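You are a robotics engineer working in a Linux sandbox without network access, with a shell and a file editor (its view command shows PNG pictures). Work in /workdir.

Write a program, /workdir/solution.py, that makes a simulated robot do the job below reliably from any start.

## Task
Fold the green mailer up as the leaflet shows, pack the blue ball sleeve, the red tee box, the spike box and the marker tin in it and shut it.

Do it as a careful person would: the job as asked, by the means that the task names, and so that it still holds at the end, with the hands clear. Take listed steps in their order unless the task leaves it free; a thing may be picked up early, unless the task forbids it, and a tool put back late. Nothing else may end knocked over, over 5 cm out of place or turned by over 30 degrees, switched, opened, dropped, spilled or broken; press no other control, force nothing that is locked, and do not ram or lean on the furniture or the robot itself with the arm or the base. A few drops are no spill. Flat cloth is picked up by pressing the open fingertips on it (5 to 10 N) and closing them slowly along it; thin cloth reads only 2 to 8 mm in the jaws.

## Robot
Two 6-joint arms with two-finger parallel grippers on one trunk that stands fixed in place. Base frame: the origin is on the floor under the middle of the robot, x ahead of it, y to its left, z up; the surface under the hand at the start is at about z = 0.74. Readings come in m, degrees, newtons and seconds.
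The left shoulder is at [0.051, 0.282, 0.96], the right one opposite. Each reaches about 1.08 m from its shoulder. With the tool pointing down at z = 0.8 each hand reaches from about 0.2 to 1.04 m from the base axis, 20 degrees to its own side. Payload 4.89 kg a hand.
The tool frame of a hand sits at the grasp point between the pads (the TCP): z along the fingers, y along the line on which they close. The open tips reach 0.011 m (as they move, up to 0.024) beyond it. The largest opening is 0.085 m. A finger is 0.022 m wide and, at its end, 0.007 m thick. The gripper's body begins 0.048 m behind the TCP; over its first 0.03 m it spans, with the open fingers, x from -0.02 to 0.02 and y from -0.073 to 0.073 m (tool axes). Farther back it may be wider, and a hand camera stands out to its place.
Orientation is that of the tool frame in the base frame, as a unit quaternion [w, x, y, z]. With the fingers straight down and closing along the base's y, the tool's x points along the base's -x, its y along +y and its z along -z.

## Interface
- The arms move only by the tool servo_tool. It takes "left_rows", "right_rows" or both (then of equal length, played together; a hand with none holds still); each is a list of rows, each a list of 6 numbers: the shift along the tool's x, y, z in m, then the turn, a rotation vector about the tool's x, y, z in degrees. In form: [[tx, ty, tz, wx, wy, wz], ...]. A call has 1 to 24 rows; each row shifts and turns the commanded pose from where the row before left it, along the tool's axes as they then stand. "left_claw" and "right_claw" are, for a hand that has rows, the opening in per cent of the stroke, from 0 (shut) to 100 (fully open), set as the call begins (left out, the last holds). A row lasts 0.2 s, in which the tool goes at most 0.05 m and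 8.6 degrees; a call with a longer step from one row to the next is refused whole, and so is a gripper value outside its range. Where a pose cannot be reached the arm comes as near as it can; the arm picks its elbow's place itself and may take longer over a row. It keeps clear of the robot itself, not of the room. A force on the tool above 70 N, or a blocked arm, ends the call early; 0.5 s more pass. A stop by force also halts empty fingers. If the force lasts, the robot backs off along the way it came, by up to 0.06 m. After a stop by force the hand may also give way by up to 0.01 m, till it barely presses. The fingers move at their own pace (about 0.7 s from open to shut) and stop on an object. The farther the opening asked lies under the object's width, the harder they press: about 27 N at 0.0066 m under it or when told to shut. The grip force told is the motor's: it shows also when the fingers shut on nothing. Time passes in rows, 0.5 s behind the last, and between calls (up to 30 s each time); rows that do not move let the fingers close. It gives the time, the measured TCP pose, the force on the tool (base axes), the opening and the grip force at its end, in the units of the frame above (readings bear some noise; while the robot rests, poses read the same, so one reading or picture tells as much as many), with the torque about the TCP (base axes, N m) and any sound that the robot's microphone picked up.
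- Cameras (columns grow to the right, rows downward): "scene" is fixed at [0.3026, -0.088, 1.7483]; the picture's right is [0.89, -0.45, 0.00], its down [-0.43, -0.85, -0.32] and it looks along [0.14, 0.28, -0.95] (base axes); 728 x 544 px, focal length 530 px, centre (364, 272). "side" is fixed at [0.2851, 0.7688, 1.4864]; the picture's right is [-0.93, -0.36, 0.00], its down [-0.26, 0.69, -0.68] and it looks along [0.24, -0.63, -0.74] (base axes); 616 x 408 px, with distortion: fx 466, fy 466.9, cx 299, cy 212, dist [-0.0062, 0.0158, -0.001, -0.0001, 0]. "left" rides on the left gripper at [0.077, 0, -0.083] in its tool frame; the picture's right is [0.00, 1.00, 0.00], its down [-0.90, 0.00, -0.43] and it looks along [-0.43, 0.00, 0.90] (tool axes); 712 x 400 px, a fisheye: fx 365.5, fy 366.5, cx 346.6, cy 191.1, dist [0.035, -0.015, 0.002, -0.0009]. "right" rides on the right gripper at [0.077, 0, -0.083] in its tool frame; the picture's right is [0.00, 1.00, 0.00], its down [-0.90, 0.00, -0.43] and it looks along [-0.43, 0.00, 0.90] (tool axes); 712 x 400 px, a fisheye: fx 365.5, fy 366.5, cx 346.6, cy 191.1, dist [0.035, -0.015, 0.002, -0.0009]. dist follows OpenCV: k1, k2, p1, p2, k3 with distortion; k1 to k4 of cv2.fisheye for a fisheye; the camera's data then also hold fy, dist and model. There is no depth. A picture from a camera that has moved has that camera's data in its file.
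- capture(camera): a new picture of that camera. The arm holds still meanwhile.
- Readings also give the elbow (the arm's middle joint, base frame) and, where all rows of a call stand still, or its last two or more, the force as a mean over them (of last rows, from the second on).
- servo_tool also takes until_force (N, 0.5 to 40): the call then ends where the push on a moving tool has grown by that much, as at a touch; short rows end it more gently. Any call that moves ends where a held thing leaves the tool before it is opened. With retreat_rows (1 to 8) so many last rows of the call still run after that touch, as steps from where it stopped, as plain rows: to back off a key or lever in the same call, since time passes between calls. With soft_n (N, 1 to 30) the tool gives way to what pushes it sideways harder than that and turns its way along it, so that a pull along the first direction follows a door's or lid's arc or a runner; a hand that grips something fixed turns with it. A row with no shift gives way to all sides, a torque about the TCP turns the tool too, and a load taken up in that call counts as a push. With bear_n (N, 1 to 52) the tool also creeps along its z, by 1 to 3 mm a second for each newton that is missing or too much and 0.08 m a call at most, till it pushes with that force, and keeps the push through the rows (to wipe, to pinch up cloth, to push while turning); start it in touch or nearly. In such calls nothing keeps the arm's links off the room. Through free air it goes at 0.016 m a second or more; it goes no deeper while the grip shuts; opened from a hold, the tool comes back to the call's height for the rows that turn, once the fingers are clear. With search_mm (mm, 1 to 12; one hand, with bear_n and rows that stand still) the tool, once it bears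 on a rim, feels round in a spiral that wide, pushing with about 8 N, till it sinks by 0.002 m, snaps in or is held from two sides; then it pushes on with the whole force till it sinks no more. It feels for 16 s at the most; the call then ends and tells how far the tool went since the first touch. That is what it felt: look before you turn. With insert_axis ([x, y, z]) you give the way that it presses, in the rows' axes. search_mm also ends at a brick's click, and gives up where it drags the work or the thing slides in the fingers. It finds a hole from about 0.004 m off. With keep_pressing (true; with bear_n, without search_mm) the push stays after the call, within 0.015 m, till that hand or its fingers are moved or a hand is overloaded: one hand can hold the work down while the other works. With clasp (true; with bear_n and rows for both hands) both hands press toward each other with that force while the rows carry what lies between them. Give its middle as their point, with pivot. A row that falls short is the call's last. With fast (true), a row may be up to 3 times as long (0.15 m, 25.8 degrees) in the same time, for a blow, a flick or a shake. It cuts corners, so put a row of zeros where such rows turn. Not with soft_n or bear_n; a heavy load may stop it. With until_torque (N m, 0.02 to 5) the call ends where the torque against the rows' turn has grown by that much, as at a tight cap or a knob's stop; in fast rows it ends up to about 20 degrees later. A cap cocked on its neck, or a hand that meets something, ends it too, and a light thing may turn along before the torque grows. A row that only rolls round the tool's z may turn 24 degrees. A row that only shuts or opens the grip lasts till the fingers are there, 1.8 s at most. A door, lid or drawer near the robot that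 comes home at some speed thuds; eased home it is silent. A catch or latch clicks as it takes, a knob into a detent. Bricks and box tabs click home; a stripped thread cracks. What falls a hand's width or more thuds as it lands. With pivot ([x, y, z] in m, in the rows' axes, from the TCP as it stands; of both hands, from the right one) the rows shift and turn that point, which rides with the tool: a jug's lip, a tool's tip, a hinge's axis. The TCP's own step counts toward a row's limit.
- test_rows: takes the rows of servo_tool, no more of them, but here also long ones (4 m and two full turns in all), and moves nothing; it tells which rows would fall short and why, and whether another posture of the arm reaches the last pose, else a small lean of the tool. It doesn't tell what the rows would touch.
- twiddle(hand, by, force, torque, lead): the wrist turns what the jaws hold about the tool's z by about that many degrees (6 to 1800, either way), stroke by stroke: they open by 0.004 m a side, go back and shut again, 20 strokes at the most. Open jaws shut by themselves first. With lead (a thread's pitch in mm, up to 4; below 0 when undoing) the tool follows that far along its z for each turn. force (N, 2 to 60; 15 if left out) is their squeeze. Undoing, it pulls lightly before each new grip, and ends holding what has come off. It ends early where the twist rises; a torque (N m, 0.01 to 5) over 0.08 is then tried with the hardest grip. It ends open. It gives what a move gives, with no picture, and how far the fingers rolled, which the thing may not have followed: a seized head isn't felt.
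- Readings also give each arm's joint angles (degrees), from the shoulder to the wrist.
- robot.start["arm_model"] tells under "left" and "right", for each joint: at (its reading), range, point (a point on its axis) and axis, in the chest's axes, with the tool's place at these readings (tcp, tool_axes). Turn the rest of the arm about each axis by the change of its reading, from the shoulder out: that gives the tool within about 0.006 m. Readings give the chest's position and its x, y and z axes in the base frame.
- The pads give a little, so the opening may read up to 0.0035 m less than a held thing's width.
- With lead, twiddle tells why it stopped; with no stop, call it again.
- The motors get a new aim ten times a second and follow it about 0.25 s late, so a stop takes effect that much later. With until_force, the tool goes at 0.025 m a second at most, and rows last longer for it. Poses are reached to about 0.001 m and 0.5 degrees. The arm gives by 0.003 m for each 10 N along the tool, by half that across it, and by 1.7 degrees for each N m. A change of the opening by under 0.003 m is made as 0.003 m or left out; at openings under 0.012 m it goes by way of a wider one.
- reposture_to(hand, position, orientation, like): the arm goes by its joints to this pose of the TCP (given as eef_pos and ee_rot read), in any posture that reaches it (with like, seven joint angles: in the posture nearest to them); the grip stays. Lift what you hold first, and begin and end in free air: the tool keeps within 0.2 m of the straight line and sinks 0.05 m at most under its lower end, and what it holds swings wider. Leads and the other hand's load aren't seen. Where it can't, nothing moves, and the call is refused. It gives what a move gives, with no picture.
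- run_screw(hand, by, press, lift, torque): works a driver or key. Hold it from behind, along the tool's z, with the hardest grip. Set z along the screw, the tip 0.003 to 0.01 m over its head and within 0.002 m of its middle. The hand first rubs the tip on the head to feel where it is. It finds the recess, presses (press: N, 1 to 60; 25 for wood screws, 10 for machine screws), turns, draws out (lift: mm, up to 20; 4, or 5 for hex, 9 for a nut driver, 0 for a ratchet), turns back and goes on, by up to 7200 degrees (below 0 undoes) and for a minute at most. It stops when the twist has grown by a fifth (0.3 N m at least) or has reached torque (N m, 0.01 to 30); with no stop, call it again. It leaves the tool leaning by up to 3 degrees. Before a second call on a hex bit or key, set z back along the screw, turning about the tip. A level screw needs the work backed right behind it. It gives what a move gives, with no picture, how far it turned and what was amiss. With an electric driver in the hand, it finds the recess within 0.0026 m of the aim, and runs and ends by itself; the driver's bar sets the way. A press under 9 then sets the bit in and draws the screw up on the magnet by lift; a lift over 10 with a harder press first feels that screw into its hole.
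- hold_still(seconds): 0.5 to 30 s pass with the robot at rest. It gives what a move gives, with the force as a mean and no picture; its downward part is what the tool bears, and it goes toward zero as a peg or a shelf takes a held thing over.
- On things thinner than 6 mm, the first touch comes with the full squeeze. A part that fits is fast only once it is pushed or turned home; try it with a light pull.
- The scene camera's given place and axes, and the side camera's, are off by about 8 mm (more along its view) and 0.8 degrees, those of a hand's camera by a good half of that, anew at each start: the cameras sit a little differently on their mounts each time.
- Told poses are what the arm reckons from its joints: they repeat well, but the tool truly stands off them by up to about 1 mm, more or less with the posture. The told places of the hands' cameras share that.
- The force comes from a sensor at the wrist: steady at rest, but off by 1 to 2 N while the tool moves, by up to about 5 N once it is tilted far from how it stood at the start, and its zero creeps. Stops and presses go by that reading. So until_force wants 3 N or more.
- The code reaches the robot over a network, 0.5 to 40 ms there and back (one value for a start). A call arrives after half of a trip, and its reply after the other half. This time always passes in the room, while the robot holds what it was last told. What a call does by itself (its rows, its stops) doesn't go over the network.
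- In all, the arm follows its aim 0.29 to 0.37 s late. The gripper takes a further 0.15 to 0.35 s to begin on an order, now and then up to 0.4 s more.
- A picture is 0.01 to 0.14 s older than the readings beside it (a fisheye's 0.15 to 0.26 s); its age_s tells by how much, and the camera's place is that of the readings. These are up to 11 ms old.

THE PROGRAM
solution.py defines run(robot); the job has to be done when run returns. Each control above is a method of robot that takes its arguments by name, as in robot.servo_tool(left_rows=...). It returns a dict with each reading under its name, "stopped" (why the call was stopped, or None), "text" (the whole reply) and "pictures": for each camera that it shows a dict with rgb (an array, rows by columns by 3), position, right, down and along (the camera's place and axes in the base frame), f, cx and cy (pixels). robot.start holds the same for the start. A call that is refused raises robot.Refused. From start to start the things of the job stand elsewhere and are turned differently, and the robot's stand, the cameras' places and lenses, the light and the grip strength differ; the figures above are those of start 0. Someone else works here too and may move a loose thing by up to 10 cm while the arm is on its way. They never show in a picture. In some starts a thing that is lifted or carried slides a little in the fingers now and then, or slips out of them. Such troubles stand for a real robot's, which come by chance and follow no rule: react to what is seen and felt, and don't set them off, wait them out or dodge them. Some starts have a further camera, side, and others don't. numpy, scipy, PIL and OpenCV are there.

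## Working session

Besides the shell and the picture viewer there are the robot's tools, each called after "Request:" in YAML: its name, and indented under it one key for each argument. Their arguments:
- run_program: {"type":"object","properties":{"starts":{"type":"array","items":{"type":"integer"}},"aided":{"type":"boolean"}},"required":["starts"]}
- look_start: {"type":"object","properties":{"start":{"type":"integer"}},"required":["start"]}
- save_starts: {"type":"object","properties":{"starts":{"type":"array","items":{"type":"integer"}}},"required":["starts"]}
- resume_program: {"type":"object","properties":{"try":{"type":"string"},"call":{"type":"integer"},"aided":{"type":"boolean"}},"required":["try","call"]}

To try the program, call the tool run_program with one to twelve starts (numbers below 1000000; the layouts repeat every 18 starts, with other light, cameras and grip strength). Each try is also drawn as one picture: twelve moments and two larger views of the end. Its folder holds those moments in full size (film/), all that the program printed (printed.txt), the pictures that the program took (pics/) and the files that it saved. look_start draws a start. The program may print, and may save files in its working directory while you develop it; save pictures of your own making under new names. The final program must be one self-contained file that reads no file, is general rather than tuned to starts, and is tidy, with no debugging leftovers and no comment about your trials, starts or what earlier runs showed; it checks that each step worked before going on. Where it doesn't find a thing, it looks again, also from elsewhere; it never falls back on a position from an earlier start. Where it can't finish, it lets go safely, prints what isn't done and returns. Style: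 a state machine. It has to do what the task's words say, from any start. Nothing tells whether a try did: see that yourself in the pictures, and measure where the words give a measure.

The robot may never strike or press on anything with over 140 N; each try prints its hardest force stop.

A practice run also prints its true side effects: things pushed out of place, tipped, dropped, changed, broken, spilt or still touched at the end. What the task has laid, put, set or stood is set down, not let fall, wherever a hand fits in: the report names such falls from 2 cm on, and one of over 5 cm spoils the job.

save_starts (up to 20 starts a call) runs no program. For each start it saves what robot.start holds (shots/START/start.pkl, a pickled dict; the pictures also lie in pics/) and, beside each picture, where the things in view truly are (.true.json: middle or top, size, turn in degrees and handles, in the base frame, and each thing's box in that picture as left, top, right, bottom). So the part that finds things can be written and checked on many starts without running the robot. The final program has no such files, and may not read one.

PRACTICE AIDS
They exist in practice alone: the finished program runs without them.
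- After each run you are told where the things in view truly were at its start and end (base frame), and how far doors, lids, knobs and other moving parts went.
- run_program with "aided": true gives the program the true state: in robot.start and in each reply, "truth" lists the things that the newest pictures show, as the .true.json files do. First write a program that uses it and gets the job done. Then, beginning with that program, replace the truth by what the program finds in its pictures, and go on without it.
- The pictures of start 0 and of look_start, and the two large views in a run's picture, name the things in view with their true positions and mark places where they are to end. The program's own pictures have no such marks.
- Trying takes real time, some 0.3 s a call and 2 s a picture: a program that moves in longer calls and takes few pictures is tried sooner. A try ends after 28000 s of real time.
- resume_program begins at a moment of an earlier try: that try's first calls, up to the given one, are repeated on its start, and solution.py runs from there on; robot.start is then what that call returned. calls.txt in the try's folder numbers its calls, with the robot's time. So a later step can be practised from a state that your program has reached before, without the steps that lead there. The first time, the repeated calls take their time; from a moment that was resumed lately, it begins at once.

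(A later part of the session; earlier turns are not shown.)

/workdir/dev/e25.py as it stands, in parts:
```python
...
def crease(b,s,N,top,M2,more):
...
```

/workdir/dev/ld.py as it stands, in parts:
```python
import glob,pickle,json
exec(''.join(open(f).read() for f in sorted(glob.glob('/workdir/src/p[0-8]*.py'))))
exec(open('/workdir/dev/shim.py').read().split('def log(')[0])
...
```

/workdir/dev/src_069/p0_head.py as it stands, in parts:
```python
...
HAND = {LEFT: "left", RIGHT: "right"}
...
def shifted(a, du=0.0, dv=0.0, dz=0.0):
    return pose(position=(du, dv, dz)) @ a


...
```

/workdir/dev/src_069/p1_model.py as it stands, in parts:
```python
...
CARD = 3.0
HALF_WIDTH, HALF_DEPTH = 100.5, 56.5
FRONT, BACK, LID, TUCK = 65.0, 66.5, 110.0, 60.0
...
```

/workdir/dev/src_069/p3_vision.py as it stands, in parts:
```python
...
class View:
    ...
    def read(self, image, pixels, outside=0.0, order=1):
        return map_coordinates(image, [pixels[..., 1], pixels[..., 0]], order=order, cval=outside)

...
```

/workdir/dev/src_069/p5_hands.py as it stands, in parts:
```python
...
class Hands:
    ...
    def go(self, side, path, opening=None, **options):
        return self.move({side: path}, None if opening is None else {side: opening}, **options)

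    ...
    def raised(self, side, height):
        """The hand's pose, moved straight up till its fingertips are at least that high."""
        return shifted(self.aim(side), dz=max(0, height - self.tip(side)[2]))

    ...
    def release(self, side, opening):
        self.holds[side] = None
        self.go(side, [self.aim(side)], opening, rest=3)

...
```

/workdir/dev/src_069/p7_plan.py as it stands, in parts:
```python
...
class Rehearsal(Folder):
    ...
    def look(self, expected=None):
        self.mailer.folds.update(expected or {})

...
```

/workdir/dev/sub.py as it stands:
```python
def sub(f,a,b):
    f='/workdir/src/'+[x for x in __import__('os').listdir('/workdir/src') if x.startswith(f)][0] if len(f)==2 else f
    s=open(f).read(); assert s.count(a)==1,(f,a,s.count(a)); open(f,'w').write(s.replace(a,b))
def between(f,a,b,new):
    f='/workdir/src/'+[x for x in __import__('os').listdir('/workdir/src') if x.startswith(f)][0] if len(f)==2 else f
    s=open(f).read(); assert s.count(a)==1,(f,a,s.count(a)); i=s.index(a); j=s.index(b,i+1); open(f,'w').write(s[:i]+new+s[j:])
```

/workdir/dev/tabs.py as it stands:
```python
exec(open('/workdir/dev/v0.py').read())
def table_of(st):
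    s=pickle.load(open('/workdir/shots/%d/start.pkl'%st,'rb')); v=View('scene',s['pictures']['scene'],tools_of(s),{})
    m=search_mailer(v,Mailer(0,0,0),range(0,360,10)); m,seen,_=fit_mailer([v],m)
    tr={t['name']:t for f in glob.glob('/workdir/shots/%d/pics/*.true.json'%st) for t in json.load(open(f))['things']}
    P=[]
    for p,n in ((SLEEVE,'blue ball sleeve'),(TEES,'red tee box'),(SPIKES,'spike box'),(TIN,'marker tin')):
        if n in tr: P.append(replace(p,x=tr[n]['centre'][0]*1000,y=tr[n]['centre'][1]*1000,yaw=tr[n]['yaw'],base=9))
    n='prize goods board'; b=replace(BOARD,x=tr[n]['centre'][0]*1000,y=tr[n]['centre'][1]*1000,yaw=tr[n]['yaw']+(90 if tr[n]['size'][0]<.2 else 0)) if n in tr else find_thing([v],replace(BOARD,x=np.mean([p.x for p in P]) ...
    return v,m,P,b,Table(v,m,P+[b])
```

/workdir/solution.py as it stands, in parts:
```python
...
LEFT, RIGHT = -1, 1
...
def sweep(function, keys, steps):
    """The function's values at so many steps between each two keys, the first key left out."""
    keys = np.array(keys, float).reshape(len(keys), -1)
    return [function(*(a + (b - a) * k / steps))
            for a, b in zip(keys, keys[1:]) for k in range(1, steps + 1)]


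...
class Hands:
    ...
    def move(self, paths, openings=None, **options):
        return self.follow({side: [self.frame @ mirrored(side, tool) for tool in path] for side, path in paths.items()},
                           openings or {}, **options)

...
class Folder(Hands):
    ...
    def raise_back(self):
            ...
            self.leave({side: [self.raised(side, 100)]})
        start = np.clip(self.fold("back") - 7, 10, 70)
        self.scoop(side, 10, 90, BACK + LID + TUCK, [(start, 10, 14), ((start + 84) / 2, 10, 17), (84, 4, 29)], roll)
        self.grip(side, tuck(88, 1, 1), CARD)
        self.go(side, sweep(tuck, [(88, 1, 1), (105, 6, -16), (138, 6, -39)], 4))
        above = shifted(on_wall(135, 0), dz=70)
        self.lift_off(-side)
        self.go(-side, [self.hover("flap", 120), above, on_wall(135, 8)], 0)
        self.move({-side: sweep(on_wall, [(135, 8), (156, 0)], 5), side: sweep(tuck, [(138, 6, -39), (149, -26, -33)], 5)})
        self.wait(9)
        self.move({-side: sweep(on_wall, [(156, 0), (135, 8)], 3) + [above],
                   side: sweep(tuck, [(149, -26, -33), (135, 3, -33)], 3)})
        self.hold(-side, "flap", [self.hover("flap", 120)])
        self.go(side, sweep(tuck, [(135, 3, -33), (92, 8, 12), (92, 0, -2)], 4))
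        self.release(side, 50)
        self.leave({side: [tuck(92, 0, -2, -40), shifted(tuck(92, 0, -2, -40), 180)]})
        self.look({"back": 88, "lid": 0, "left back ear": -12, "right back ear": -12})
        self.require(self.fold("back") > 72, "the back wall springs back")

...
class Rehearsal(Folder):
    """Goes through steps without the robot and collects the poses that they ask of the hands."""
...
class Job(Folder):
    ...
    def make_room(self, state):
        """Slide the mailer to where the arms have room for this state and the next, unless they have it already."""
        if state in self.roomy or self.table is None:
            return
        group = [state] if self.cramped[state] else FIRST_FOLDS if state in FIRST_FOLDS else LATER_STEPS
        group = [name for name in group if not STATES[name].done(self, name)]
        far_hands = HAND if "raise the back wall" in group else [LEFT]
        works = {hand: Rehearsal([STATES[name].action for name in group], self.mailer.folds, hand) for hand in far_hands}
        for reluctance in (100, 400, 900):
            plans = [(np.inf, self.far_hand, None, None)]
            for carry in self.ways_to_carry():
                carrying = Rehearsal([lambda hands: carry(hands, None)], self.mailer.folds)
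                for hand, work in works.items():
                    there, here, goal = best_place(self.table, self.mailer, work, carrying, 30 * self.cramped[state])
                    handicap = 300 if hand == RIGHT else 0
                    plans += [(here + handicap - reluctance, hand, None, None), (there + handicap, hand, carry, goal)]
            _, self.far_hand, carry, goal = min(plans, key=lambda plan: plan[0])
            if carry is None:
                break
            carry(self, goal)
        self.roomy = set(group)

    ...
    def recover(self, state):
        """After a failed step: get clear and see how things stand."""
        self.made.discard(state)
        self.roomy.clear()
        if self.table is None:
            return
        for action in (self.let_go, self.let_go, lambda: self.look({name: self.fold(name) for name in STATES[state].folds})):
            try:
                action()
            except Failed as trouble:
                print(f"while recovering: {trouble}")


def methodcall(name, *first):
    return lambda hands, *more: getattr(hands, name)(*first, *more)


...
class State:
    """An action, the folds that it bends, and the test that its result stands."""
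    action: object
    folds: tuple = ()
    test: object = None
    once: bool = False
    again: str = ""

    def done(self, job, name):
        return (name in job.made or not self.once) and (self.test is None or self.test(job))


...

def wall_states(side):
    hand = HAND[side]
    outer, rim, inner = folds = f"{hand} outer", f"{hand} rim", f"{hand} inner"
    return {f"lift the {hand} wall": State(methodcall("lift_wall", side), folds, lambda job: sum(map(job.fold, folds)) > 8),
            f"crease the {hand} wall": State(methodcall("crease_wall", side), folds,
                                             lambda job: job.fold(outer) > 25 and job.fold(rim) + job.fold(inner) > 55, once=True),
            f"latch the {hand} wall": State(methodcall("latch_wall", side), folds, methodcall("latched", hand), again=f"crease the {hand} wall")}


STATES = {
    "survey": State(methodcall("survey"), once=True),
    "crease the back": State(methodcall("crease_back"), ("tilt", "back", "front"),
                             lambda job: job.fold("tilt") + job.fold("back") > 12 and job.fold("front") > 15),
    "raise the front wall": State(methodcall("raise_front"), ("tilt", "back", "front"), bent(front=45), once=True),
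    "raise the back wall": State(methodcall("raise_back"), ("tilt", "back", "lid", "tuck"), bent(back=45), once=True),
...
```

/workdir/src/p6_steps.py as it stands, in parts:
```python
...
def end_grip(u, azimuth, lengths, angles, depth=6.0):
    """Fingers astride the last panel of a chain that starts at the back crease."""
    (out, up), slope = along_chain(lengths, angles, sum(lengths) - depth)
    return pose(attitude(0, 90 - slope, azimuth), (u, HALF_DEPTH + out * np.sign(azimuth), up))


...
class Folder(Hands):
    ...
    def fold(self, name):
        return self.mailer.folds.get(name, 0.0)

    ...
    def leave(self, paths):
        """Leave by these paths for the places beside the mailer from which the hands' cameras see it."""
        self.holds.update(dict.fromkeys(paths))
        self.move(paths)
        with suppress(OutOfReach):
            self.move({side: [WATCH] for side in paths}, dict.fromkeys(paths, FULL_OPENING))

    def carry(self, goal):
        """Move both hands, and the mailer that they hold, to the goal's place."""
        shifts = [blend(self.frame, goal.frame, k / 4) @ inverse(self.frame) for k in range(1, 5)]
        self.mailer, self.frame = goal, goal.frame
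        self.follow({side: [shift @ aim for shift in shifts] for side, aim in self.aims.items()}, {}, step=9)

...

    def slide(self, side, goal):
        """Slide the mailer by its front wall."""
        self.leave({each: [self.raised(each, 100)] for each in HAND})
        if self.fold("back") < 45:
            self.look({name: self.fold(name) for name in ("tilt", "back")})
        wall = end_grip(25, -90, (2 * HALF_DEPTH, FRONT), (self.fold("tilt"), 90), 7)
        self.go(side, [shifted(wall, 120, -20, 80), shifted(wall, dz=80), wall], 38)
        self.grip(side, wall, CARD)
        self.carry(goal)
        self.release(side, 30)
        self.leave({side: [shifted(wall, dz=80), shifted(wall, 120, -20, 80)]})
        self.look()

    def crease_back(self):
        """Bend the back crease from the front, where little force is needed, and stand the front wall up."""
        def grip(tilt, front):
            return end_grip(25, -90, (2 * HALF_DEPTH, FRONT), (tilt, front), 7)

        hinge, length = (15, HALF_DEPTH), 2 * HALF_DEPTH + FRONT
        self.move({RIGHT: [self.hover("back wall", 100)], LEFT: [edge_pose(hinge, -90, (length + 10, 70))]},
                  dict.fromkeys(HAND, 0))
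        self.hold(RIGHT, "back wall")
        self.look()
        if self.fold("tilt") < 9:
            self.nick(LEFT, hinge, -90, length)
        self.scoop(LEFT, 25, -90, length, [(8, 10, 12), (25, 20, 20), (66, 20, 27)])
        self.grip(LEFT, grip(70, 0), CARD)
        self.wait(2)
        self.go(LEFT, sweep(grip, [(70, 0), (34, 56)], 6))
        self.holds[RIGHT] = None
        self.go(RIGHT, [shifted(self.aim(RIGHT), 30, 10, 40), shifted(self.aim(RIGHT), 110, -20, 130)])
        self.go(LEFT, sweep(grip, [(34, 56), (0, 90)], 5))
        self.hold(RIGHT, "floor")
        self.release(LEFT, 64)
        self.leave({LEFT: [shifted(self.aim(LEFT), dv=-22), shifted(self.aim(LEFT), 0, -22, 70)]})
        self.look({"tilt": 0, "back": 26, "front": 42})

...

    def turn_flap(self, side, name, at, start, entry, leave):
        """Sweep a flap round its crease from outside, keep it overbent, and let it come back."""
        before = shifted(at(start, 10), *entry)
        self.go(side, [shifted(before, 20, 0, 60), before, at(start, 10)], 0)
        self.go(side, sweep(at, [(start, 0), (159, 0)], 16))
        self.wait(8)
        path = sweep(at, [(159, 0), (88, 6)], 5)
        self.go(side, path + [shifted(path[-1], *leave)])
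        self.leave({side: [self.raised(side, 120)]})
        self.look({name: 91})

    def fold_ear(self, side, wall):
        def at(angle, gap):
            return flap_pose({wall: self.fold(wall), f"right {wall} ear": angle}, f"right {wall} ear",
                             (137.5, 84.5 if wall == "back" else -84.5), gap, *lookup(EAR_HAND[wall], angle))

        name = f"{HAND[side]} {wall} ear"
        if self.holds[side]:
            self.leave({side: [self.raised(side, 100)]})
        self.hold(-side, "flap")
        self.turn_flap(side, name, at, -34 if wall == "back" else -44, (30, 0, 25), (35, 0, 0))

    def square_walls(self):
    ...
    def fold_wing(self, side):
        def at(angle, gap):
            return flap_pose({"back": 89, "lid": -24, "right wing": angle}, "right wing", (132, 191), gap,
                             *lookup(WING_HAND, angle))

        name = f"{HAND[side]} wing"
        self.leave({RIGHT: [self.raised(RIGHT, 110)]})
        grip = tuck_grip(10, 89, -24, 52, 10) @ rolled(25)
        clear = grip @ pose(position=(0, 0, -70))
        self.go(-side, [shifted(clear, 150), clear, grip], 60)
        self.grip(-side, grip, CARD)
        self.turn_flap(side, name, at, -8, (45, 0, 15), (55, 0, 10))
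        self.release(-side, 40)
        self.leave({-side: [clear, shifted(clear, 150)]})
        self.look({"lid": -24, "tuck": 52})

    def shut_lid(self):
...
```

```bash
cd /workdir; cat src/p3_vision.py; grep -n -B2 -A12 "slide" runs/069_start118/log.txt | head -80
```

```text
# ------------------------------------------------------------------ pictures

class View:
    """One picture, with its camera's model and the parts of it that the robot hides."""

    def __init__(self, camera, picture, tools, mounts):
        self.camera, self.lens, self.mounts = camera, picture, mounts
        self.told = pose(np.array([picture[axis] for axis in ("right", "down", "along")]).T,
                         1000 * np.array(picture["position"]))
        self.shape = picture["rgb"].shape[:2]
        self.rgb = self.balanced(picture["rgb"].astype(np.float32))
        red, green, blue = cv2.split(self.rgb)
        self.green = np.maximum(0, np.minimum(green - 0.6 * red - 0.4 * blue, green - red))
        self.hidden = self.robot_mask(tools)
        self.votes = (np.clip(self.green / 8, 0, 1.5) - 1) * (self.hidden == 0)

    @staticmethod
    def balanced(rgb):
        """The picture scaled so that the pale table is grey at 200."""
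        pixels = rgb[::4, ::4].reshape(-1, 3)
        pale = pixels[pixels.min(1) > 0.72 * pixels.max(1)]
        pale = pale[pale.sum(1) >= 0.75 * np.percentile(pale.sum(1), 95)] if len(pale) > 200 else pixels
        return rgb * (200 / np.maximum(np.median(pale, 0), 30)).astype(np.float32)

    @property
    def frame(self):
        fix = self.mounts.get(self.camera, np.zeros(6))
        return self.told @ pose(cv2.Rodrigues(np.radians(fix[3:]))[0], fix[:3])

    def project(self, points):
        x, y, z = np.moveaxis(apply(inverse(self.frame), points), -1, 0)
        model, k = self.lens.get("model"), self.lens.get("dist")
        if model == "fisheye":
            radius = np.hypot(x, y) + 1e-9
            angle = np.minimum(np.arctan2(radius, z), 1.6)
            scale = angle * np.polyval([*k[::-1], 1], angle ** 2) / radius
            a, b = x * scale, y * scale
        else:
            a, b = (np.clip(c / np.maximum(z, 1), -2, 2) for c in (x, y))
            if k is not None:
                square = a * a + b * b
                gain = np.polyval([k[4], k[1], k[0], 1], np.minimum(square, 1.5))
                a, b = (a * gain + 2 * k[2] * a * b + k[3] * (square + 2 * a * a),
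                        b * gain + 2 * k[3] * a * b + k[2] * (square + 2 * b * b))
        return np.stack([self.lens["cx"] + self.lens["f"] * a,
                         self.lens["cy"] + self.lens.get("fy", self.lens["f"]) * b], -1)

    def robot_mask(self, tools):
        mask = np.zeros(self.shape, np.uint8)
        for side, tool in tools.items():
            if self.camera == HAND[side]:
                dark = cv2.morphologyEx((self.rgb.max(2) < 62).astype(np.uint8), cv2.MORPH_OPEN, np.ones((5, 5)))
                mask |= cv2.dilate(dark & (self.green < 9), np.ones((15, 15)))
                continue
            centres, radii, _ = arm_shape(side, tool)
            centres, radii = np.vstack([centres, apply(tool, GRIPPER[:, :3])]), np.r_[radii * 1.2, GRIPPER[:, 3]]
            local = apply(inverse(self.frame), centres)
            for pixel, place, radius in zip(self.project(centres), local, radii):
                if place[2] > radius:
                    size = self.lens["f"] * radius * np.linalg.norm(place) / place[2] ** 2
                    size = size * (place[2] / np.linalg.norm(place)) ** 1.5 if self.camera in HAND.values() else size
                    cv2.circle(mask, (int(pixel[0]), int(pixel[1])), int(size) + 2, 1, -1)
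        return mask

    def read(self, image, pixels, outside=0.0, order=1):
        return map_coordinates(image, [pixels[..., 1], pixels[..., 0]], order=order, cval=outside)

    def sees(self, pixels):
        return self.read(self.hidden, pixels, outside=1, order=0) == 0

    def silhouette(self, outlines):
        mask = np.zeros(self.shape, np.uint8)
        for points in outlines:
            cv2.fillPoly(mask, [np.round(self.project(points) * 16).astype(np.int32)], 1, shift=4)
        return mask

    def normals(self, points, tangents, outward):
        """The pixels of points on an edge, and the edge's outward normals in the picture."""
        pixels = self.project(points)
        along = self.project(points + tangents) - pixels
        normals = along[:, ::-1] * (1, -1) / (np.linalg.norm(along, axis=1, keepdims=True) + 1e-9)
        spread = ((self.project(points + outward) - pixels) * normals).sum(1)
        return pixels, normals * np.sign(spread)[:, None], abs(spread)

    def find_edges(self, image, pixels, normals, reach, least):
        """How far along each normal the image drops to nearly nothing; NaN where it does not."""
        offsets = np.arange(-reach - 4, reach + 4.25, 0.5)
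        profile = self.read(image, pixels[:, None] + offsets[:, None] * normals[:, None])
        smooth = cv2.blur(profile, (5, 1))
        inside, outside = smooth[:, 2:-14], smooth[:, 14:-2]
        drop = (inside - outside) * (outside < 0.45 * inside)
        best = (drop * (1 - 0.3 * abs(offsets[8:-8]) / reach)).argmax(1)
        rows = np.arange(len(pixels))
        high, low = inside[rows, best], outside[rows, best]
        window = profile[rows[:, None], best[:, None] + np.arange(2, 15)]
        share = np.clip((window - low[:, None]) / np.maximum(high - low, 1e-3)[:, None], 0.15, 0.85)
        found = offsets[best + 2] - 0.25 + 0.5 * ((share - 0.15) / 0.7).sum(1)
        return np.where(drop[rows, best] > least, found, np.nan)


def solve(residuals, count, priors, scale):
    """One robust Gauss-Newton step for `count` unknowns: (step, its standard errors)."""
    error = residuals(np.zeros(count))
    jacobian = np.stack([(residuals(0.05 * unit) - error) / 0.05 for unit in np.eye(count)], 1)
    value, weight = priors
    step = np.zeros(count)
    for _ in range(6):
        trust = 1 / (1 + ((error + jacobian @ step) / scale) ** 2) ** 2 / PIXEL_NOISE ** 2
        normal = jacobian.T @ (trust[:, None] * jacobian) + np.diag(weight)
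        step = -np.linalg.solve(normal, jacobian.T @ (trust * error) + weight * value)
    return step, np.sqrt(np.diag(np.linalg.inv(normal)))


PIXEL_NOISE = 1.5


# ------------------------------------------------------------------ finding the mailer

def facing_outlines(frames, eye):
    """For each panel, the outline of its face toward the eye, in the panel's own coordinates."""
    return {name: EDGES[name][0] + (0, 0, CARD / 2 * np.sign(apply(inverse(frame), eye)[2]))
            for name, frame in frames.items()}


def match_outline(view, mailer, reach):
    """Pair the mailer's expected outline with green edges: (panels, points, pixels, normals, number sought)."""
    frames = mailer.frames()
    faces = facing_outlines(frames, view.frame[:3, 3])
    placed = {name: apply(frames[name], face) for name, face in faces.items()}
    mask = view.silhouette(placed.values())
    directions = [np.vstack([EDGES[name][k] @ frames[name][:3, :3].T for name in faces]) for k in (1, 2)]
    points = np.vstack(list(placed.values()))
    pixels, normals, spread = view.normals(points, *directions)
    keep = spread > 0.2 * view.lens["f"] / np.linalg.norm(points - view.frame[:3, 3], axis=1)
    for offset in (-4, 2, 5):
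        probe = pixels + offset * normals
        keep &= view.sees(probe) & ((view.read(mask, probe, order=0) > 0) == (offset < 0))
    sought = np.flatnonzero(keep)
    offsets = view.find_edges(view.green, pixels[sought], normals[sought], reach, 9) if len(sought) else np.zeros(0)
    found, offsets = sought[np.isfinite(offsets)], offsets[np.isfinite(offsets)]
    panels = np.repeat(np.arange(len(faces)), [len(face) for face in faces.values()])
    return (panels[found], np.vstack(list(faces.values()))[found],
            pixels[found] + offsets[:, None] * normals[found], normals[found], len(sought))


def fit_mailer(views, mailer, doubts=None, cameras=(), reaches=(14, 8, 4, 3)):
    """Fit the mailer's place, the folds in `doubts` (name: how far it may be off) and these cameras' mounts.

    Gives the mailer, the share of its expected outline that was seen, and the standard errors.
    """
    doubts = {"x": 100, "y": 100, "yaw": 30, **(doubts or {})}
    names, mounts = list(doubts), views[0].mounts
    sigmas = np.r_[list(doubts.values()), np.tile([6, 6, 8, 0.8, 0.8, 0.8], len(cameras))]
    total = np.r_[np.zeros(len(names)), *[mounts.get(camera, np.zeros(6)) for camera in cameras]]

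    def moved(step):
        for index, camera in enumerate(cameras):
            mounts[camera] = (total + step)[len(names) + 6 * index:][:6]
        return mailer.changed(names, total + step)

    def residuals(step):
        frames = np.array(list(moved(step).frames().values()))
        errors = []
        for view, (panels, points, pixels, normals, _) in zip(views, matches):
            placed = np.einsum("nij,nj->ni", frames[panels, :3, :3], points) + frames[panels, :3, 3]
            errors.append(((view.project(placed) - pixels) * normals).sum(1))
        return np.concatenate(errors)

    for reach in reaches:
        matches = [match_outline(view, moved(0), reach) for view in views]
        step, errors = solve(residuals, len(total), (total, 1 / sigmas ** 2), reach / 2)
        total = total + step
    seen = (abs(residuals(0)) < 2).sum() / max(60, sum(match[4] for match in matches))
    return moved(0), seen, dict(zip(names, errors))


def agreement(views, mailer):
    """The green pixels inside the mailer's expected silhouettes, less the others there."""
    outlines = [apply(frame, EDGES[name][0][::2]) for name, frame in mailer.frames().items()]
    return sum(view.votes[view.silhouette(outlines) > 0].sum() for view in views)


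def scan_folds(views, mailer, names):
    """Try each of these folds through its whole range, and change it where the views clearly ask for that."""
    for name in 2 * list(names):
        trials = [mailer.changed([name], [angle - mailer.folds.get(name, 0)]) for angle in range(-50, 171, 10)]
        gains = np.array([agreement(views, trial) for trial in trials]) - agreement(views, mailer)
        if gains.max() > 150:
            mailer = trials[gains.argmax()]
    return mailer


CELL = 4.0
GRID = np.stack(np.meshgrid(np.arange(40, 1300, CELL), np.arange(-760, 960, CELL), TABLE_Z, indexing="ij"), -1)[:, :, 0]


def cells(points):
    """(column, row) in the table's map."""
    return (np.asarray(points)[..., 1::-1] - GRID[0, 0, 1::-1]) / CELL


def search_mailer(view, mailer, turns):
    """The place where the mailer's shadow, cast from the camera and turned by any of `turns`, is greenest."""
    pixels, eye = view.project(GRID), view.frame[:3, 3]
    score = (np.clip(view.read(view.green, pixels) / 12, 0, 2) - 1) * view.sees(pixels)
    best = (-np.inf, mailer)
    for angle in turns:
        turned = mailer.changed(["yaw"], [angle])
        shadow = np.zeros((181, 181), np.uint8)
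        for name, frame in turned.frames().items():
            points = apply(frame, [(u, v, 0) for u, v in PANELS[name][3]])
            points = eye + (points - eye) * (TABLE_Z - eye[2]) / (points[:, 2:] - eye[2])
            cv2.fillPoly(shadow, [np.round(cells(points) - cells([turned.x, turned.y]) + 90).astype(np.int32)], 1)
        template = 2 * shadow.astype(np.float32) - cv2.dilate(shadow, np.ones((9, 9)))
        response = cv2.filter2D(score.astype(np.float32), -1, template, borderType=cv2.BORDER_CONSTANT)
        if response.max() > best[0]:
            x, y, _ = GRID[np.unravel_index(response.argmax(), response.shape)]
            best = (response.max(), Mailer(x, y, wrapped(turned.yaw), turned.folds))
    return best[1]


94-#113 t154 leave L(199.6 -49.3 177.8) F(0.6 1.2 0.6) w85.3 R(208.1 -13.7 179.4) F(-0.3 -0.5 1.7) w85.3 | -1 7 30 y0 t29
95-#114 t156 leave L(205.4 -15.4 180.4) F(0.2 1.8 0.6) w85.3 R(203.0 -15.5 178.9) F(-0.1 -1.1 1.4) w85.3 | -1 7 30 y0 t29
96:#115 t160 slide L(24.1 -57.1 37.3) F(-0.2 0.6 0.1) w37.9 fr=67 | 12 88 30 y-3 t29
97-#116 t162 grip L(24.6 -56.6 36.1) F(-0.3 -0.1 0.3) w0.0 | 12 88 30 y-3 t29
98-!! raise the front wall: the fingers closed to 0.0 mm in place of 3
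99-===== RECOVER raise the front wall
100-#117 t163 as_far_as_possible L(24.8 -56.3 80.8) F(0.1 0.6 0.1) w0.0 | 12 88 30 y-3 t29
101-#118 t165 as_far_as_possible L(24.5 -56.5 280.0) F(0.1 0.5 0.1) w0.0 | 12 88 30 y-3 t29
102-#119 t166 as_far_as_possible L(205.5 -56.2 279.8) F(-0.9 0.5 0.8) w0.0 | 12 88 30 y-3 t29
103-#120 t168 as_far_as_possible L(204.8 -14.7 180.4) F(0.5 1.5 1.0) w85.3 | 12 88 30 y-3 t29
104-#121 t169 as_far_as_possible R(204.4 -15.6 179.0) F(-0.9 -0.8 1.5) w85.3 | 12 88 30 y-3 t29
105-#122 t170 as_far_as_possible L(204.7 -14.8 180.1) F(0.1 1.7 0.8) w85.3 | 12 88 30 y-3 t29
106-#123 t171 as_far_as_possible R(204.4 -15.7 178.9) F(-0.7 -0.6 1.4) w85.3 | 12 88 30 y-3 t29
107-   LOOK v10 err (0.2 -7.3 0.0) seen 0.96 ba=0/29
108-!! while recovering: the mailer has been moved
--
167-#191 t257 leave L(204.6 -15.8 179.8) F(0.4 0.5 1.0) w85.3 R(204.4 -18.1 180.1) F(-1.2 -0.3 1.5) w84.8 | -1 6 28 y-0 t28
168-#192 t258 leave L(205.1 -15.1 179.6) F(0.4 0.8 1.1) w85.3 R(204.3 -14.5 180.2) F(-0.6 -1.4 1.0) w84.8 | -1 6 28 y-0 t28
169:#193 t261 slide L(24.9 -56.2 36.3) F(-0.3 0.7 0.3) w38.4 | -2 33 24 y-3 t23
170-#194 t264 grip L(24.8 -56.2 35.0) F(-0.3 0.6 0.8) w0.0 | -2 33 24 y-3 t23
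171-!! raise the back wall: the fingers closed to 0.0 mm in place of 3
172-===== RECOVER raise the back wall
173-#195 t264 as_far_as_possible L(24.9 -56.2 80.2) F(-0.4 0.8 0.7) w0.0 | -2 33 24 y-3 t23
174-#196 t266 as_far_as_possible L(24.7 -56.7 280.0) F(-0.3 0.3 0.3) w0.0 | -2 33 24 y-3 t23
175-#197 t268 as_far_as_possible L(203.8 -56.6 280.4) F(-0.3 1.0 -0.2) w0.0 | -2 33 24 y-3 t23
176-#198 t270 as_far_as_possible L(203.5 -14.7 180.6) F(-0.1 1.2 2.0) w84.8 | -2 33 24 y-3 t23
177-#199 t270 as_far_as_possible R(204.2 -14.6 179.9) F(-0.7 -1.0 1.2) w84.8 | -2 33 24 y-3 t23
178-#200 t272 as_far_as_possible L(205.1 -14.4 179.5) F(-0.3 0.7 1.1) w84.8 | -2 33 24 y-3 t23
179-#201 t273 as_far_as_possible R(204.1 -14.5 179.8) F(-1.0 -0.9 1.2) w84.8 | -2 33 24 y-3 t23
180-   LOOK v15 err (-0.0 -4.3 0.0) seen 0.97 ba=5/27
181-!! while recovering: the mailer has been moved
--
183-#206 t279 leave L(200.3 -51.9 179.5) F(-0.2 1.0 1.2) w84.8 R(208.5 -32.5 179.9) F(-0.7 -1.0 1.3) w84.8 | -0 5 24 y-0 t23
184-#207 t280 leave L(204.8 -14.6 179.8) F(-0.3 1.0 1.1) w84.8 R(204.2 -15.4 180.7) F(-1.1 -0.8 1.0) w84.8 | -0 5 24 y-0 t23
185:#208 t284 slide L(25.0 -56.0 37.2) F(-0.9 0.4 1.0) w38.8 fr=91 | 0 32 6 y-3 t5
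186-#209 t286 grip L(25.0 -56.1 35.0) F(-0.4 0.6 0.8) w0.0 fr=88 | -0 34 13 y-4 t12
187-!! raise the back wall: the fingers closed to 0.0 mm in place of 3
188-===== RECOVER raise the back wall
189-#210 t287 as_far_as_possible L(25.6 -56.2 80.2) F(0.6 -0.2 0.6) w0.0 | -0 34 13 y-4 t12
190-#211 t288 as_far_as_possible L(25.2 -55.9 280.7) F(-0.1 0.8 0.3) w0.0 | -0 34 13 y-4 t12
191-#212 t290 as_far_as_possible L(204.3 -56.0 280.6) F(-0.6 0.4 1.0) w0.0 | -0 34 13 y-4 t12
192-#213 t291 as_far_as_possible L(204.7 -14.7 180.4) F(0.1 0.9 1.3) w85.3 | -0 34 13 y-4 t12
193-#214 t293 as_far_as_possible R(203.5 -14.4 179.7) F(-1.0 -1.0 1.3) w84.8 | -0 34 13 y-4 t12
194-#215 t294 as_far_as_possible L(204.7 -14.7 180.5) F(-0.2 1.1 1.3) w85.3 | -0 34 13 y-4 t12
195-#216 t294 as_far_as_possible R(203.5 -14.4 179.7) F(-1.2 -0.8 1.2) w84.8 | -0 34 13 y-4 t12
196-   LOOK v16 err (0.4 -1.0 0.1) seen 0.89 ba=15/26
197-!! while recovering: the mailer has been moved
--
199-#221 t300 leave L(201.5 -61.4 180.5) F(-0.1 1.2 1.4) w85.3 R(205.8 -34.3 179.7) F(-0.7 -0.7 1.1) w84.8 | -1 1 13 y-1 t12
200-#222 t302 leave L(204.5 -19.4 179.8) F(0.3 0.9 0.8) w85.3 R(203.7 -14.6 179.6) F(-1.5 -0.2 1.1) w84.8 | -1 1 13 y-1 t12 left hand out of reach, approached as far as the arm can: row 1 (row 1: joint 3 at its end (1 is at the shoulder); short by 0.006 m and 0.0 degrees)
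201:#223 t305 slide R(24.9 -55.6 37.2) F(-1.0 -0.2 0.0) w38.4 | -1 1 13 y-1 t12
202-#224 t308 grip R(24.9 -55.5 35.5) F(-0.8 0.0 0.6) w2.8 fr=80 | 0 0 12 y-1 t10
203-   CARRY to 587 232 -93 far -1
204-#225 t313 carry L(169.7 107.9 180.2) F(0.1 1.4 1.1) w85.3 R(44.5 19.9 35.6) F(-0.3 0.5 -0.5) w2.8 | 33 80 12 y-13 t10
205-#226 t317 carry L(205.5 -19.8 180.2) F(-0.1 2.1 0.2) w85.3 R(25.1 -55.7 35.4) F(-0.7 0.8 -0.2) w2.8 | -0 1 12 y-0 t10
206-#227 t319 release R(25.2 -55.8 36.1) F(-0.4 1.0 -0.3) w30.0 | -0 2 18 y-0 t17
207-#228 t320 leave R(145.2 -76.8 116.0) F(-0.5 0.3 -0.1) w30.0 | 6 -12 27 y2 t26
208-#229 t322 leave R(204.9 -15.5 180.5) F(-1.0 -1.3 0.9) w85.3 | 6 -12 27 y2 t26
209-   LOOK v17 err (1.0 -5.3 0.1) seen 0.72 ba=-0/27 fr=93/78
210-#234 t328 hold R(195.1 -0.4 99.9) F(-0.4 -0.6 0.8) w85.3 | -1 6 27 y0 t26
211-#235 t329 press R(195.0 -0.3 9.1) F(-0.5 -0.7 1.0) w85.3 | -0 4 9 y2 t8
212-#236 t331 press R(194.8 0.3 3.8) F(0.9 -4.6 14.1) w85.5 | -0 5 5 y2 t3
213-#237 t332 press R(194.5 0.9 3.4) F(-0.8 -4.2 20.1) w85.5 | -0 6 4 y2 t3
```

```bash
cd /workdir; python3 - <<'E'
exec(open('dev/sub.py').read())
between('p6','    def slide(self, side, goal):','    def crease_back','''    def slide(self, side, goal):
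        """Slide the mailer by its front wall. Till the back wall stands, the floor can rock about its crease."""
        rocking = ("tilt", "back") if self.fold("back") < 45 else ()
        self.leave({each: [self.raised(each, 100)] for each in HAND})
        self.look({name: self.fold(name) for name in rocking})
        wall = end_grip(25, -90, (2 * HALF_DEPTH, FRONT), (self.fold("tilt"), 90), 7)
        self.go(side, [shifted(wall, 120, -20, 80), shifted(wall, dz=80), wall], 38)
        self.grip(side, wall, CARD)
        self.carry(goal)
        self.release(side, 30)
        self.leave({side: [shifted(wall, dz=80), shifted(wall, 120, -20, 80)]})
        self.look({name: self.fold(name) for name in rocking})

''')
sub('p6','self.mailer, self.frame = goal, goal.frame','self.mailer, self.frame = replace(goal, folds=self.mailer.folds), goal.frame')
sub('p6','def turn_flap(self, side, name, at, start, entry, leave):','def turn_flap(self, side, at, start, entry, leave):')
sub('p6','''        self.leave({side: [self.raised(side, 120)]})
        self.look({name: 91})
''','''        self.leave({side: [self.raised(side, 120)]})
''')
sub('p6','''        name = f"{HAND[side]} {wall} ear"
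''','')
sub('p6','''        self.turn_flap(side, name, at, -34 if wall == "back" else -44, (30, 0, 25), (35, 0, 0))
''','''        self.turn_flap(side, at, -34 if wall == "back" else -44, (30, 0, 25), (35, 0, 0))
        self.look({f"{HAND[side]} {wall} ear": 91})
''')
sub('p6','''        name = f"{HAND[side]} wing"
''','')
sub('p6','self.turn_flap(side, name, at, -8,','self.turn_flap(side, at, -8,')
sub('p6','''        self.look({"lid": -24, "tuck": 52})
''','''        self.look({f"{HAND[side]} wing": 91, "lid": -24, "tuck": 52})
''')
E
awk 'length>120{print FILENAME":"FNR": "length}' src/*.py; tail -c 100 src/p7_plan.py | od -c | tail -3; cat src/p4_prizes.py
```

```text
src/p6_steps.py:276: 123
src/p8_job.py:104: 121
src/p8_job.py:200: 125
src/p8_job.py:231: 124
src/p8_job.py:233: 131
src/p8_job.py:234: 145
0000120   "   ,       "   y   a   w   "   )   ,       f   o   u   n   d
0000140   .   x   )  \n
0000144
# ------------------------------------------------------------------ finding the prizes

@dataclass(frozen=True)
class Thing:
    name: str
    length: float
    width: float
    height: float
    colour: str
    x: float = 0.0
    y: float = 0.0
    yaw: float = 0.0
    base: float = 0.0

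    @property
    def is_round(self):
        return self.length == self.width

    def corners(self, level):
        """The outline at that height over the thing's foot, in the base frame."""
        if self.is_round:
            outline = [self.width / 2 * heading(angle) for angle in range(0, 360, 12)]
        else:
            outline = rectangle(-self.length / 2, self.length / 2, -self.width / 2, self.width / 2)
        return apply(on_table(self.x, self.y, self.yaw), [(u, v, self.base + level) for u, v in outline])

    def resting_on(self, board):
        u, v, _ = apply(inverse(on_table(board.x, board.y, board.yaw)), (self.x, self.y, 0))
        return replace(self, base=board.height if abs(u) < board.length / 2 and abs(v) < board.width / 2 else 0.0)


SLEEVE = Thing("ball sleeve", 135, 46, 46, "blue")
TEES = Thing("tee box", 82, 40, 22, "red")
SPIKES = Thing("spike box", 56, 40, 26, "yellow")
TIN = Thing("marker tin", 48, 48, 20, "white")
BOARD = Thing("board", 220, 160, 9, "tan")


def likeness(rgb, colour):
    """From 0 to 1: how much each pixel has that colour, in light or in shade."""
    red, green, blue = cv2.split(rgb + 12)
    measure = {"blue": lambda: np.minimum(1 - red / blue - 0.25, 1 - green / blue - 0.1),
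               "red": lambda: 1 - np.maximum(green, blue) / red - 0.32,
               "yellow": lambda: np.minimum(1 - blue / green - 0.36, green / red - 0.55),
               "tan": lambda: np.minimum(1 - blue / red - 0.14, 1.04 - green / red),
               "white": lambda: np.minimum(0.6 * (rgb.min(2) / (rgb.max(2) + 1) - 0.76), (green - 70) / 300)}[colour]()
    return np.clip(measure / 0.08, 0, 1)


def edge_field(image, faint):
    """Each pixel's edge direction as (cos, sin) of the doubled angle, fading out for faint edges."""
    image = cv2.GaussianBlur(image, (0, 0), 0.9)
    across, down = (np.atleast_3d(cv2.Sobel(image, cv2.CV_32F, *order)) / 8 for order in ((1, 0), (0, 1)))
    power = (across ** 2 + down ** 2).sum(2) + faint ** 2
    return (across ** 2 - down ** 2).sum(2) / power, 2 * (across * down).sum(2) / power


def plan_view(view, grid):
    """The picture as it falls on a level grid of points, and which of them the camera sees."""
    pixels = view.project(grid).astype(np.float32)
    return cv2.remap(view.rgb, pixels, None, cv2.INTER_LINEAR, borderMode=cv2.BORDER_REPLICATE), view.sees(pixels)


def match_thing(views, thing, span, cell, turns):
    """The likeliest place within `span` of the thing's present one, and how well the best view shows it there."""
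    half = round((np.hypot(thing.length, thing.width) / 2 + thing.height) / cell)
    offsets = cell * np.arange(-round(span / cell) - half, round(span / cell) + half + 1)
    top = TABLE_Z + thing.base + thing.height
    grid = np.stack(np.meshgrid(thing.x + offsets, thing.y + offsets, top, indexing="ij"), -1)[:, :, 0]

    def drawn(points):
        mask = np.zeros((2 * half + 1, 2 * half + 1), np.uint8)
        corners = (points[:, 1::-1] - (thing.y, thing.x)) / cell + half
        cv2.fillConvexPoly(mask, cv2.convexHull(np.round(corners * 16).astype(np.int32)), 255, cv2.LINE_AA, 4)
        return mask.astype(np.float32) / 255

    layers = []
    for view in views:
        rgb, sees = plan_view(view, grid)
        layers.append([(layer * sees).astype(np.float32)
                       for layer in (likeness(rgb, thing.colour) - 0.4, *edge_field(rgb, 4 * np.sqrt(cell)))])
    best = (-np.inf, thing, 0)
    for angle in [0] if thing.is_round else turns:
        turned = replace(thing, yaw=wrapped(thing.yaw + angle, 180))
        face, foot = turned.corners(thing.height), turned.corners(0)
        rim = edge_field(drawn(face), 0.2)
        scores = []
        for view, images in zip(views, layers):
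            eye = view.frame[:3, 3]
            body = drawn(np.vstack([face, eye + (foot - eye) * (top - eye[2]) / (foot[:, 2:] - eye[2])]))
            ring = cv2.dilate(body, np.ones((2 * round(5 / cell) + 1,) * 2)) - body
            templates = [body / body.sum() - ring / ring.sum(), *(part / np.hypot(*rim).sum() for part in rim)]
            scores.append(sum(cv2.matchTemplate(*pair, cv2.TM_CCORR) for pair in zip(images, templates)))
        total = sum(scores)
        index = np.unravel_index(total.argmax(), total.shape)
        if total[index] > best[0]:
            x, y, _ = grid[index[0] + half, index[1] + half]
            best = (total[index], replace(turned, x=x, y=y), max(score[index] for score in scores))
    return best


def coverage(view, thing):
    """The share of the thing's top that has its colour in the picture."""
    u, v = np.meshgrid(*(np.linspace(-0.4, 0.4, 20) * size for size in (thing.length, thing.width)))
    top = np.stack([u, v, np.full_like(u, thing.base + thing.height)], -1)
    return likeness(plan_view(view, apply(on_table(thing.x, thing.y, thing.yaw), top))[0], thing.colour).mean()


def find_thing(views, thing, span, board=None):
    """The thing where the views show it within `span` of its present place, and how well they show it."""
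    _, thing, _ = match_thing(views, thing, span, 3.0, range(0, 180, 10))
    thing = thing.resting_on(board) if board else thing
    return match_thing(views, thing, 12, 1.0, range(-10, 11, 2))[1:]


# ------------------------------------------------------------------ the table and what stands on it

def disc(diameter):
    return cv2.getStructuringElement(cv2.MORPH_ELLIPSE, (2 * round(diameter / CELL / 2) + 1,) * 2)


def charted(outlines):
    """The cells of the table's map under these convex outlines."""
    mask = np.zeros(GRID.shape[:2], np.uint8)
    for points in outlines:
        cv2.fillConvexPoly(mask, cv2.convexHull(np.round(cells(points)).astype(np.int32)), 1)
    return mask


def signed_distance(inside, cell):
    return np.where(inside, distance_transform_edt(inside) - 0.5, 0.5 - distance_transform_edt(~inside)) * cell


class Table:
    """How far points lie inside the table's edge, and how far from the things on it."""

    VOXEL = 2 * CELL

    def __init__(self, view, mailer, things):
        outlines = [apply(frame, EDGES[name][0]) for name, frame in mailer.frames().items()]
        for thing in things:
            face, foot = thing.corners(thing.height), thing.corners(0)
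            outlines.append(np.vstack([face, foot]))
        eye = view.frame[:3, 3]
        known = charted(eye + (points - eye) * (TABLE_Z - eye[2]) / (points[:, 2:] - eye[2]) for points in outlines)
        rgb, sees = plan_view(view, GRID)
        light = rgb.mean(2)
        plain = (rgb.min(2) > 0.8 * rgb.max(2)) & (light > 80)
        plain &= cv2.morphologyEx(light, cv2.MORPH_BLACKHAT, disc(24)) < 0.09 * light
        bare = cv2.morphologyEx((plain & sees) | cv2.dilate(known, disc(24)), cv2.MORPH_OPEN, disc(48))
        _, labels = cv2.connectedComponents(bare)
        column, row = np.round(cells((mailer.x, mailer.y))).astype(int)
        top = charted([GRID[labels == labels[row, column]]])
        self.inside = signed_distance(top > 0, CELL)

        behind = apply(inverse(mailer.frame), GRID)[..., 1] > 200
        tall = sees & (bare == 0) & (likeness(rgb, "tan") < 0.5) & (behind | (top > 0))
        tall = cv2.morphologyEx(tall.astype(np.uint8), cv2.MORPH_OPEN, disc(24))
        distance = np.linalg.norm(GRID[..., :2] - (mailer.x, mailer.y), axis=-1)
        heights = tall * (10 + 2 * (distance - distance[tall > 0].min(initial=1e4)))
        for thing in things:
            heights = np.maximum(heights, charted([thing.corners(0)]) * (thing.base + thing.height))
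        solid = heights[::2, ::2, None] > np.arange(0, 400, self.VOXEL)
        self.room = signed_distance(~np.pad(solid, ((0, 0), (0, 0), (0, 12))), self.VOXEL)
        self.room[..., 0] = np.minimum(self.room[..., 0], signed_distance(~solid[..., 0], self.VOXEL))

    def support(self, points):
        return map_coordinates(self.inside, np.moveaxis(cells(points)[..., ::-1], -1, 0), order=1, mode="nearest")

    def clearance(self, points):
        index = np.moveaxis((points - GRID[0, 0]) / self.VOXEL, -1, 0)
        return map_coordinates(self.room, index, order=1, mode="nearest")
```

View /workdir/start0/pics/000_scene.png

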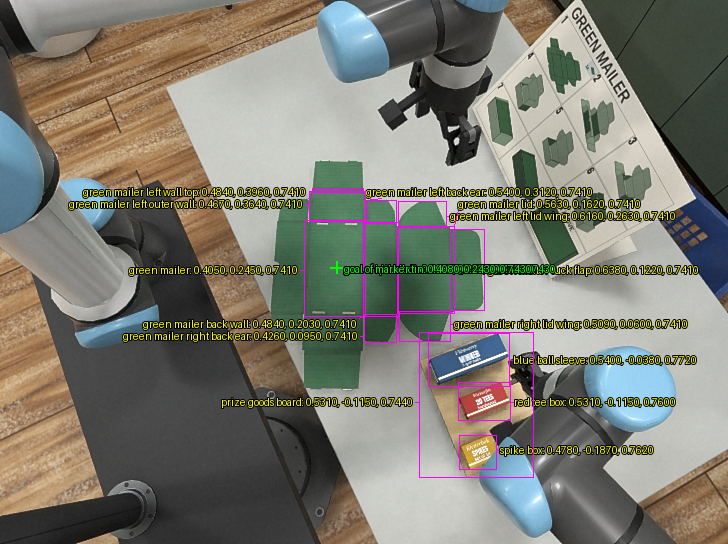

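```bash
cd /workdir; python3 - <<'E'
exec(open('dev/sub.py').read())
sub('p6','''        self.move({-side: sweep(on_wall, [(135, 8), (156, 0)], 5), side: sweep(tuck, [(138, 6, -39), (149, -26, -33)], 5)})
''','''        self.move({-side: sweep(on_wall, [(135, 8), (156, 0)], 5),
                   side: sweep(tuck, [(138, 6, -39), (149, -26, -33)], 5)})
''')
sub('p8','''        far_hands = HAND if "raise the back wall" in group else [LEFT]
        works = {hand: Rehearsal([STATES[name].action for name in group], self.mailer.folds, hand) for hand in far_hands}
''','''        actions = [STATES[name].action for name in group]
        far_hands = HAND if "raise the back wall" in group else [LEFT]
        works = {hand: Rehearsal(actions, self.mailer.folds, hand) for hand in far_hands}
''')
sub('p8','''        for action in (self.let_go, self.let_go, lambda: self.look({name: self.fold(name) for name in STATES[state].folds})):
''','''        doubted = {name: self.fold(name) for name in STATES[state].folds}
        for action in (self.let_go, self.let_go, lambda: self.look(doubted)):
''')
between('p8','def wall_states(side):','STATES = {','''def wall_states(side):
    hand = HAND[side]
    outer, rim, inner = folds = f"{hand} outer", f"{hand} rim", f"{hand} inner"
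    lift, crease, latch = (f"{verb} the {hand} wall" for verb in ("lift", "crease", "latch"))

    def creased(job):
        return job.fold(outer) > 25 and job.fold(rim) + job.fold(inner) > 55

    return {lift: State(methodcall("lift_wall", side), folds, lambda job: sum(map(job.fold, folds)) > 8),
            crease: State(methodcall("crease_wall", side), folds, creased, once=True),
            latch: State(methodcall("latch_wall", side), folds, methodcall("latched", hand), again=crease)}


''')
sub('p8','''    """An action, the folds that it bends, and the test that its result stands."""''','''    """An action, the folds that it bends, and the test that its result stands.

    With `once` the action has to have run to its end; `again` names the state to repeat when it fails.
    """''')
import glob
for f in sorted(glob.glob('src/p[0-8]*.py')):
    s=open(f).read().strip('\n')+'\n'
    if not f.startswith('src/p8'): s+='\n\n'
    open(f,'w').write(s)
E
awk 'length>120{print FILENAME":"FNR": "length}' src/*.py
cat > dev/final.sh <<'E'
#!/bin/bash
cd /workdir; cat src/p[0-8]*.py > solution.py; python3 -m py_compile solution.py; md5sum solution.py; wc solution.py
E
chmod +x dev/final.sh; dev/final.sh; python3 -m pyflakes solution.py 2>&1 | head; python3 -m pycodestyle --max-line-length=120 solution.py 2>&1 | head; cat dev/v6.py | head -30
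```

```text
c7d28de6cf7d4880a5a5b162c51162bf  solution.py
 1756 10303 86230 solution.py
python3.13: No module named pyflakes
python3.13: No module named pycodestyle
exec(open('/workdir/dev/tabs.py').read())
class Dry(Job):
    def __init__(s,m,T): s.mailer,s.table,s.made,s.log,s.roomy,s.cramped,s.far_hand=m,T,set(),[],set(),Counter(),LEFT
    def cage(s,c,g): s.log.append('cage %d (%.0f %.0f %.0f)'%(c,g.x,g.y,g.yaw)); s.mailer=g
    def slide(s,c,g): s.log.append('slide %d (%.0f %.0f %.0f)'%(c,g.x,g.y,g.yaw)); s.mailer=g
ims=[]
for st in map(int,sys.argv[2:]):
    v,m,P,b,T=table_of(st); J=Dry(m,T); t0=time.time(); J.make_room(FIRST_FOLDS[0]); g=J.mailer; fh=J.far_hand
    A=Rehearsal([STATES[n].action for n in FIRST_FOLDS],{},fh); J.log.append('%d %s'%(fh,np.round(hand_margins(T,g.frame,A.poses)))); t1=time.time()
    J.mailer=replace(g,folds=A.mailer.folds); J.make_room(LATER_STEPS[0]); h=J.mailer
    B=Rehearsal([STATES[n].action for n in LATER_STEPS],A.mailer.folds); J.log.append('%s'%np.round(hand_margins(T,h.frame,B.poses)))
    print(st,'(%.0f %.0f %.0f)'%(m.x,m.y,m.yaw),*J.log,'%.0fs %.0fs'%(t1-t0,time.time()-t1),flush=True)
    im=np.clip(plan_view(v,GRID)[0],0,255).astype(np.uint8); im[~plan_view(v,GRID)[1]]//=4
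    for mm,col in ((g,(255,0,0)),(h,(0,0,255))):
        for n,f in mm.frames().items(): cv2.polylines(im,[np.round(cells(apply(f,EDGES[n][0]))).astype(np.int32)],True,col)
    ims.append(im[::-1,::-1][50:,70:370])
np.save('/tmp/%s.npy'%sys.argv[1],np.array(ims))
```

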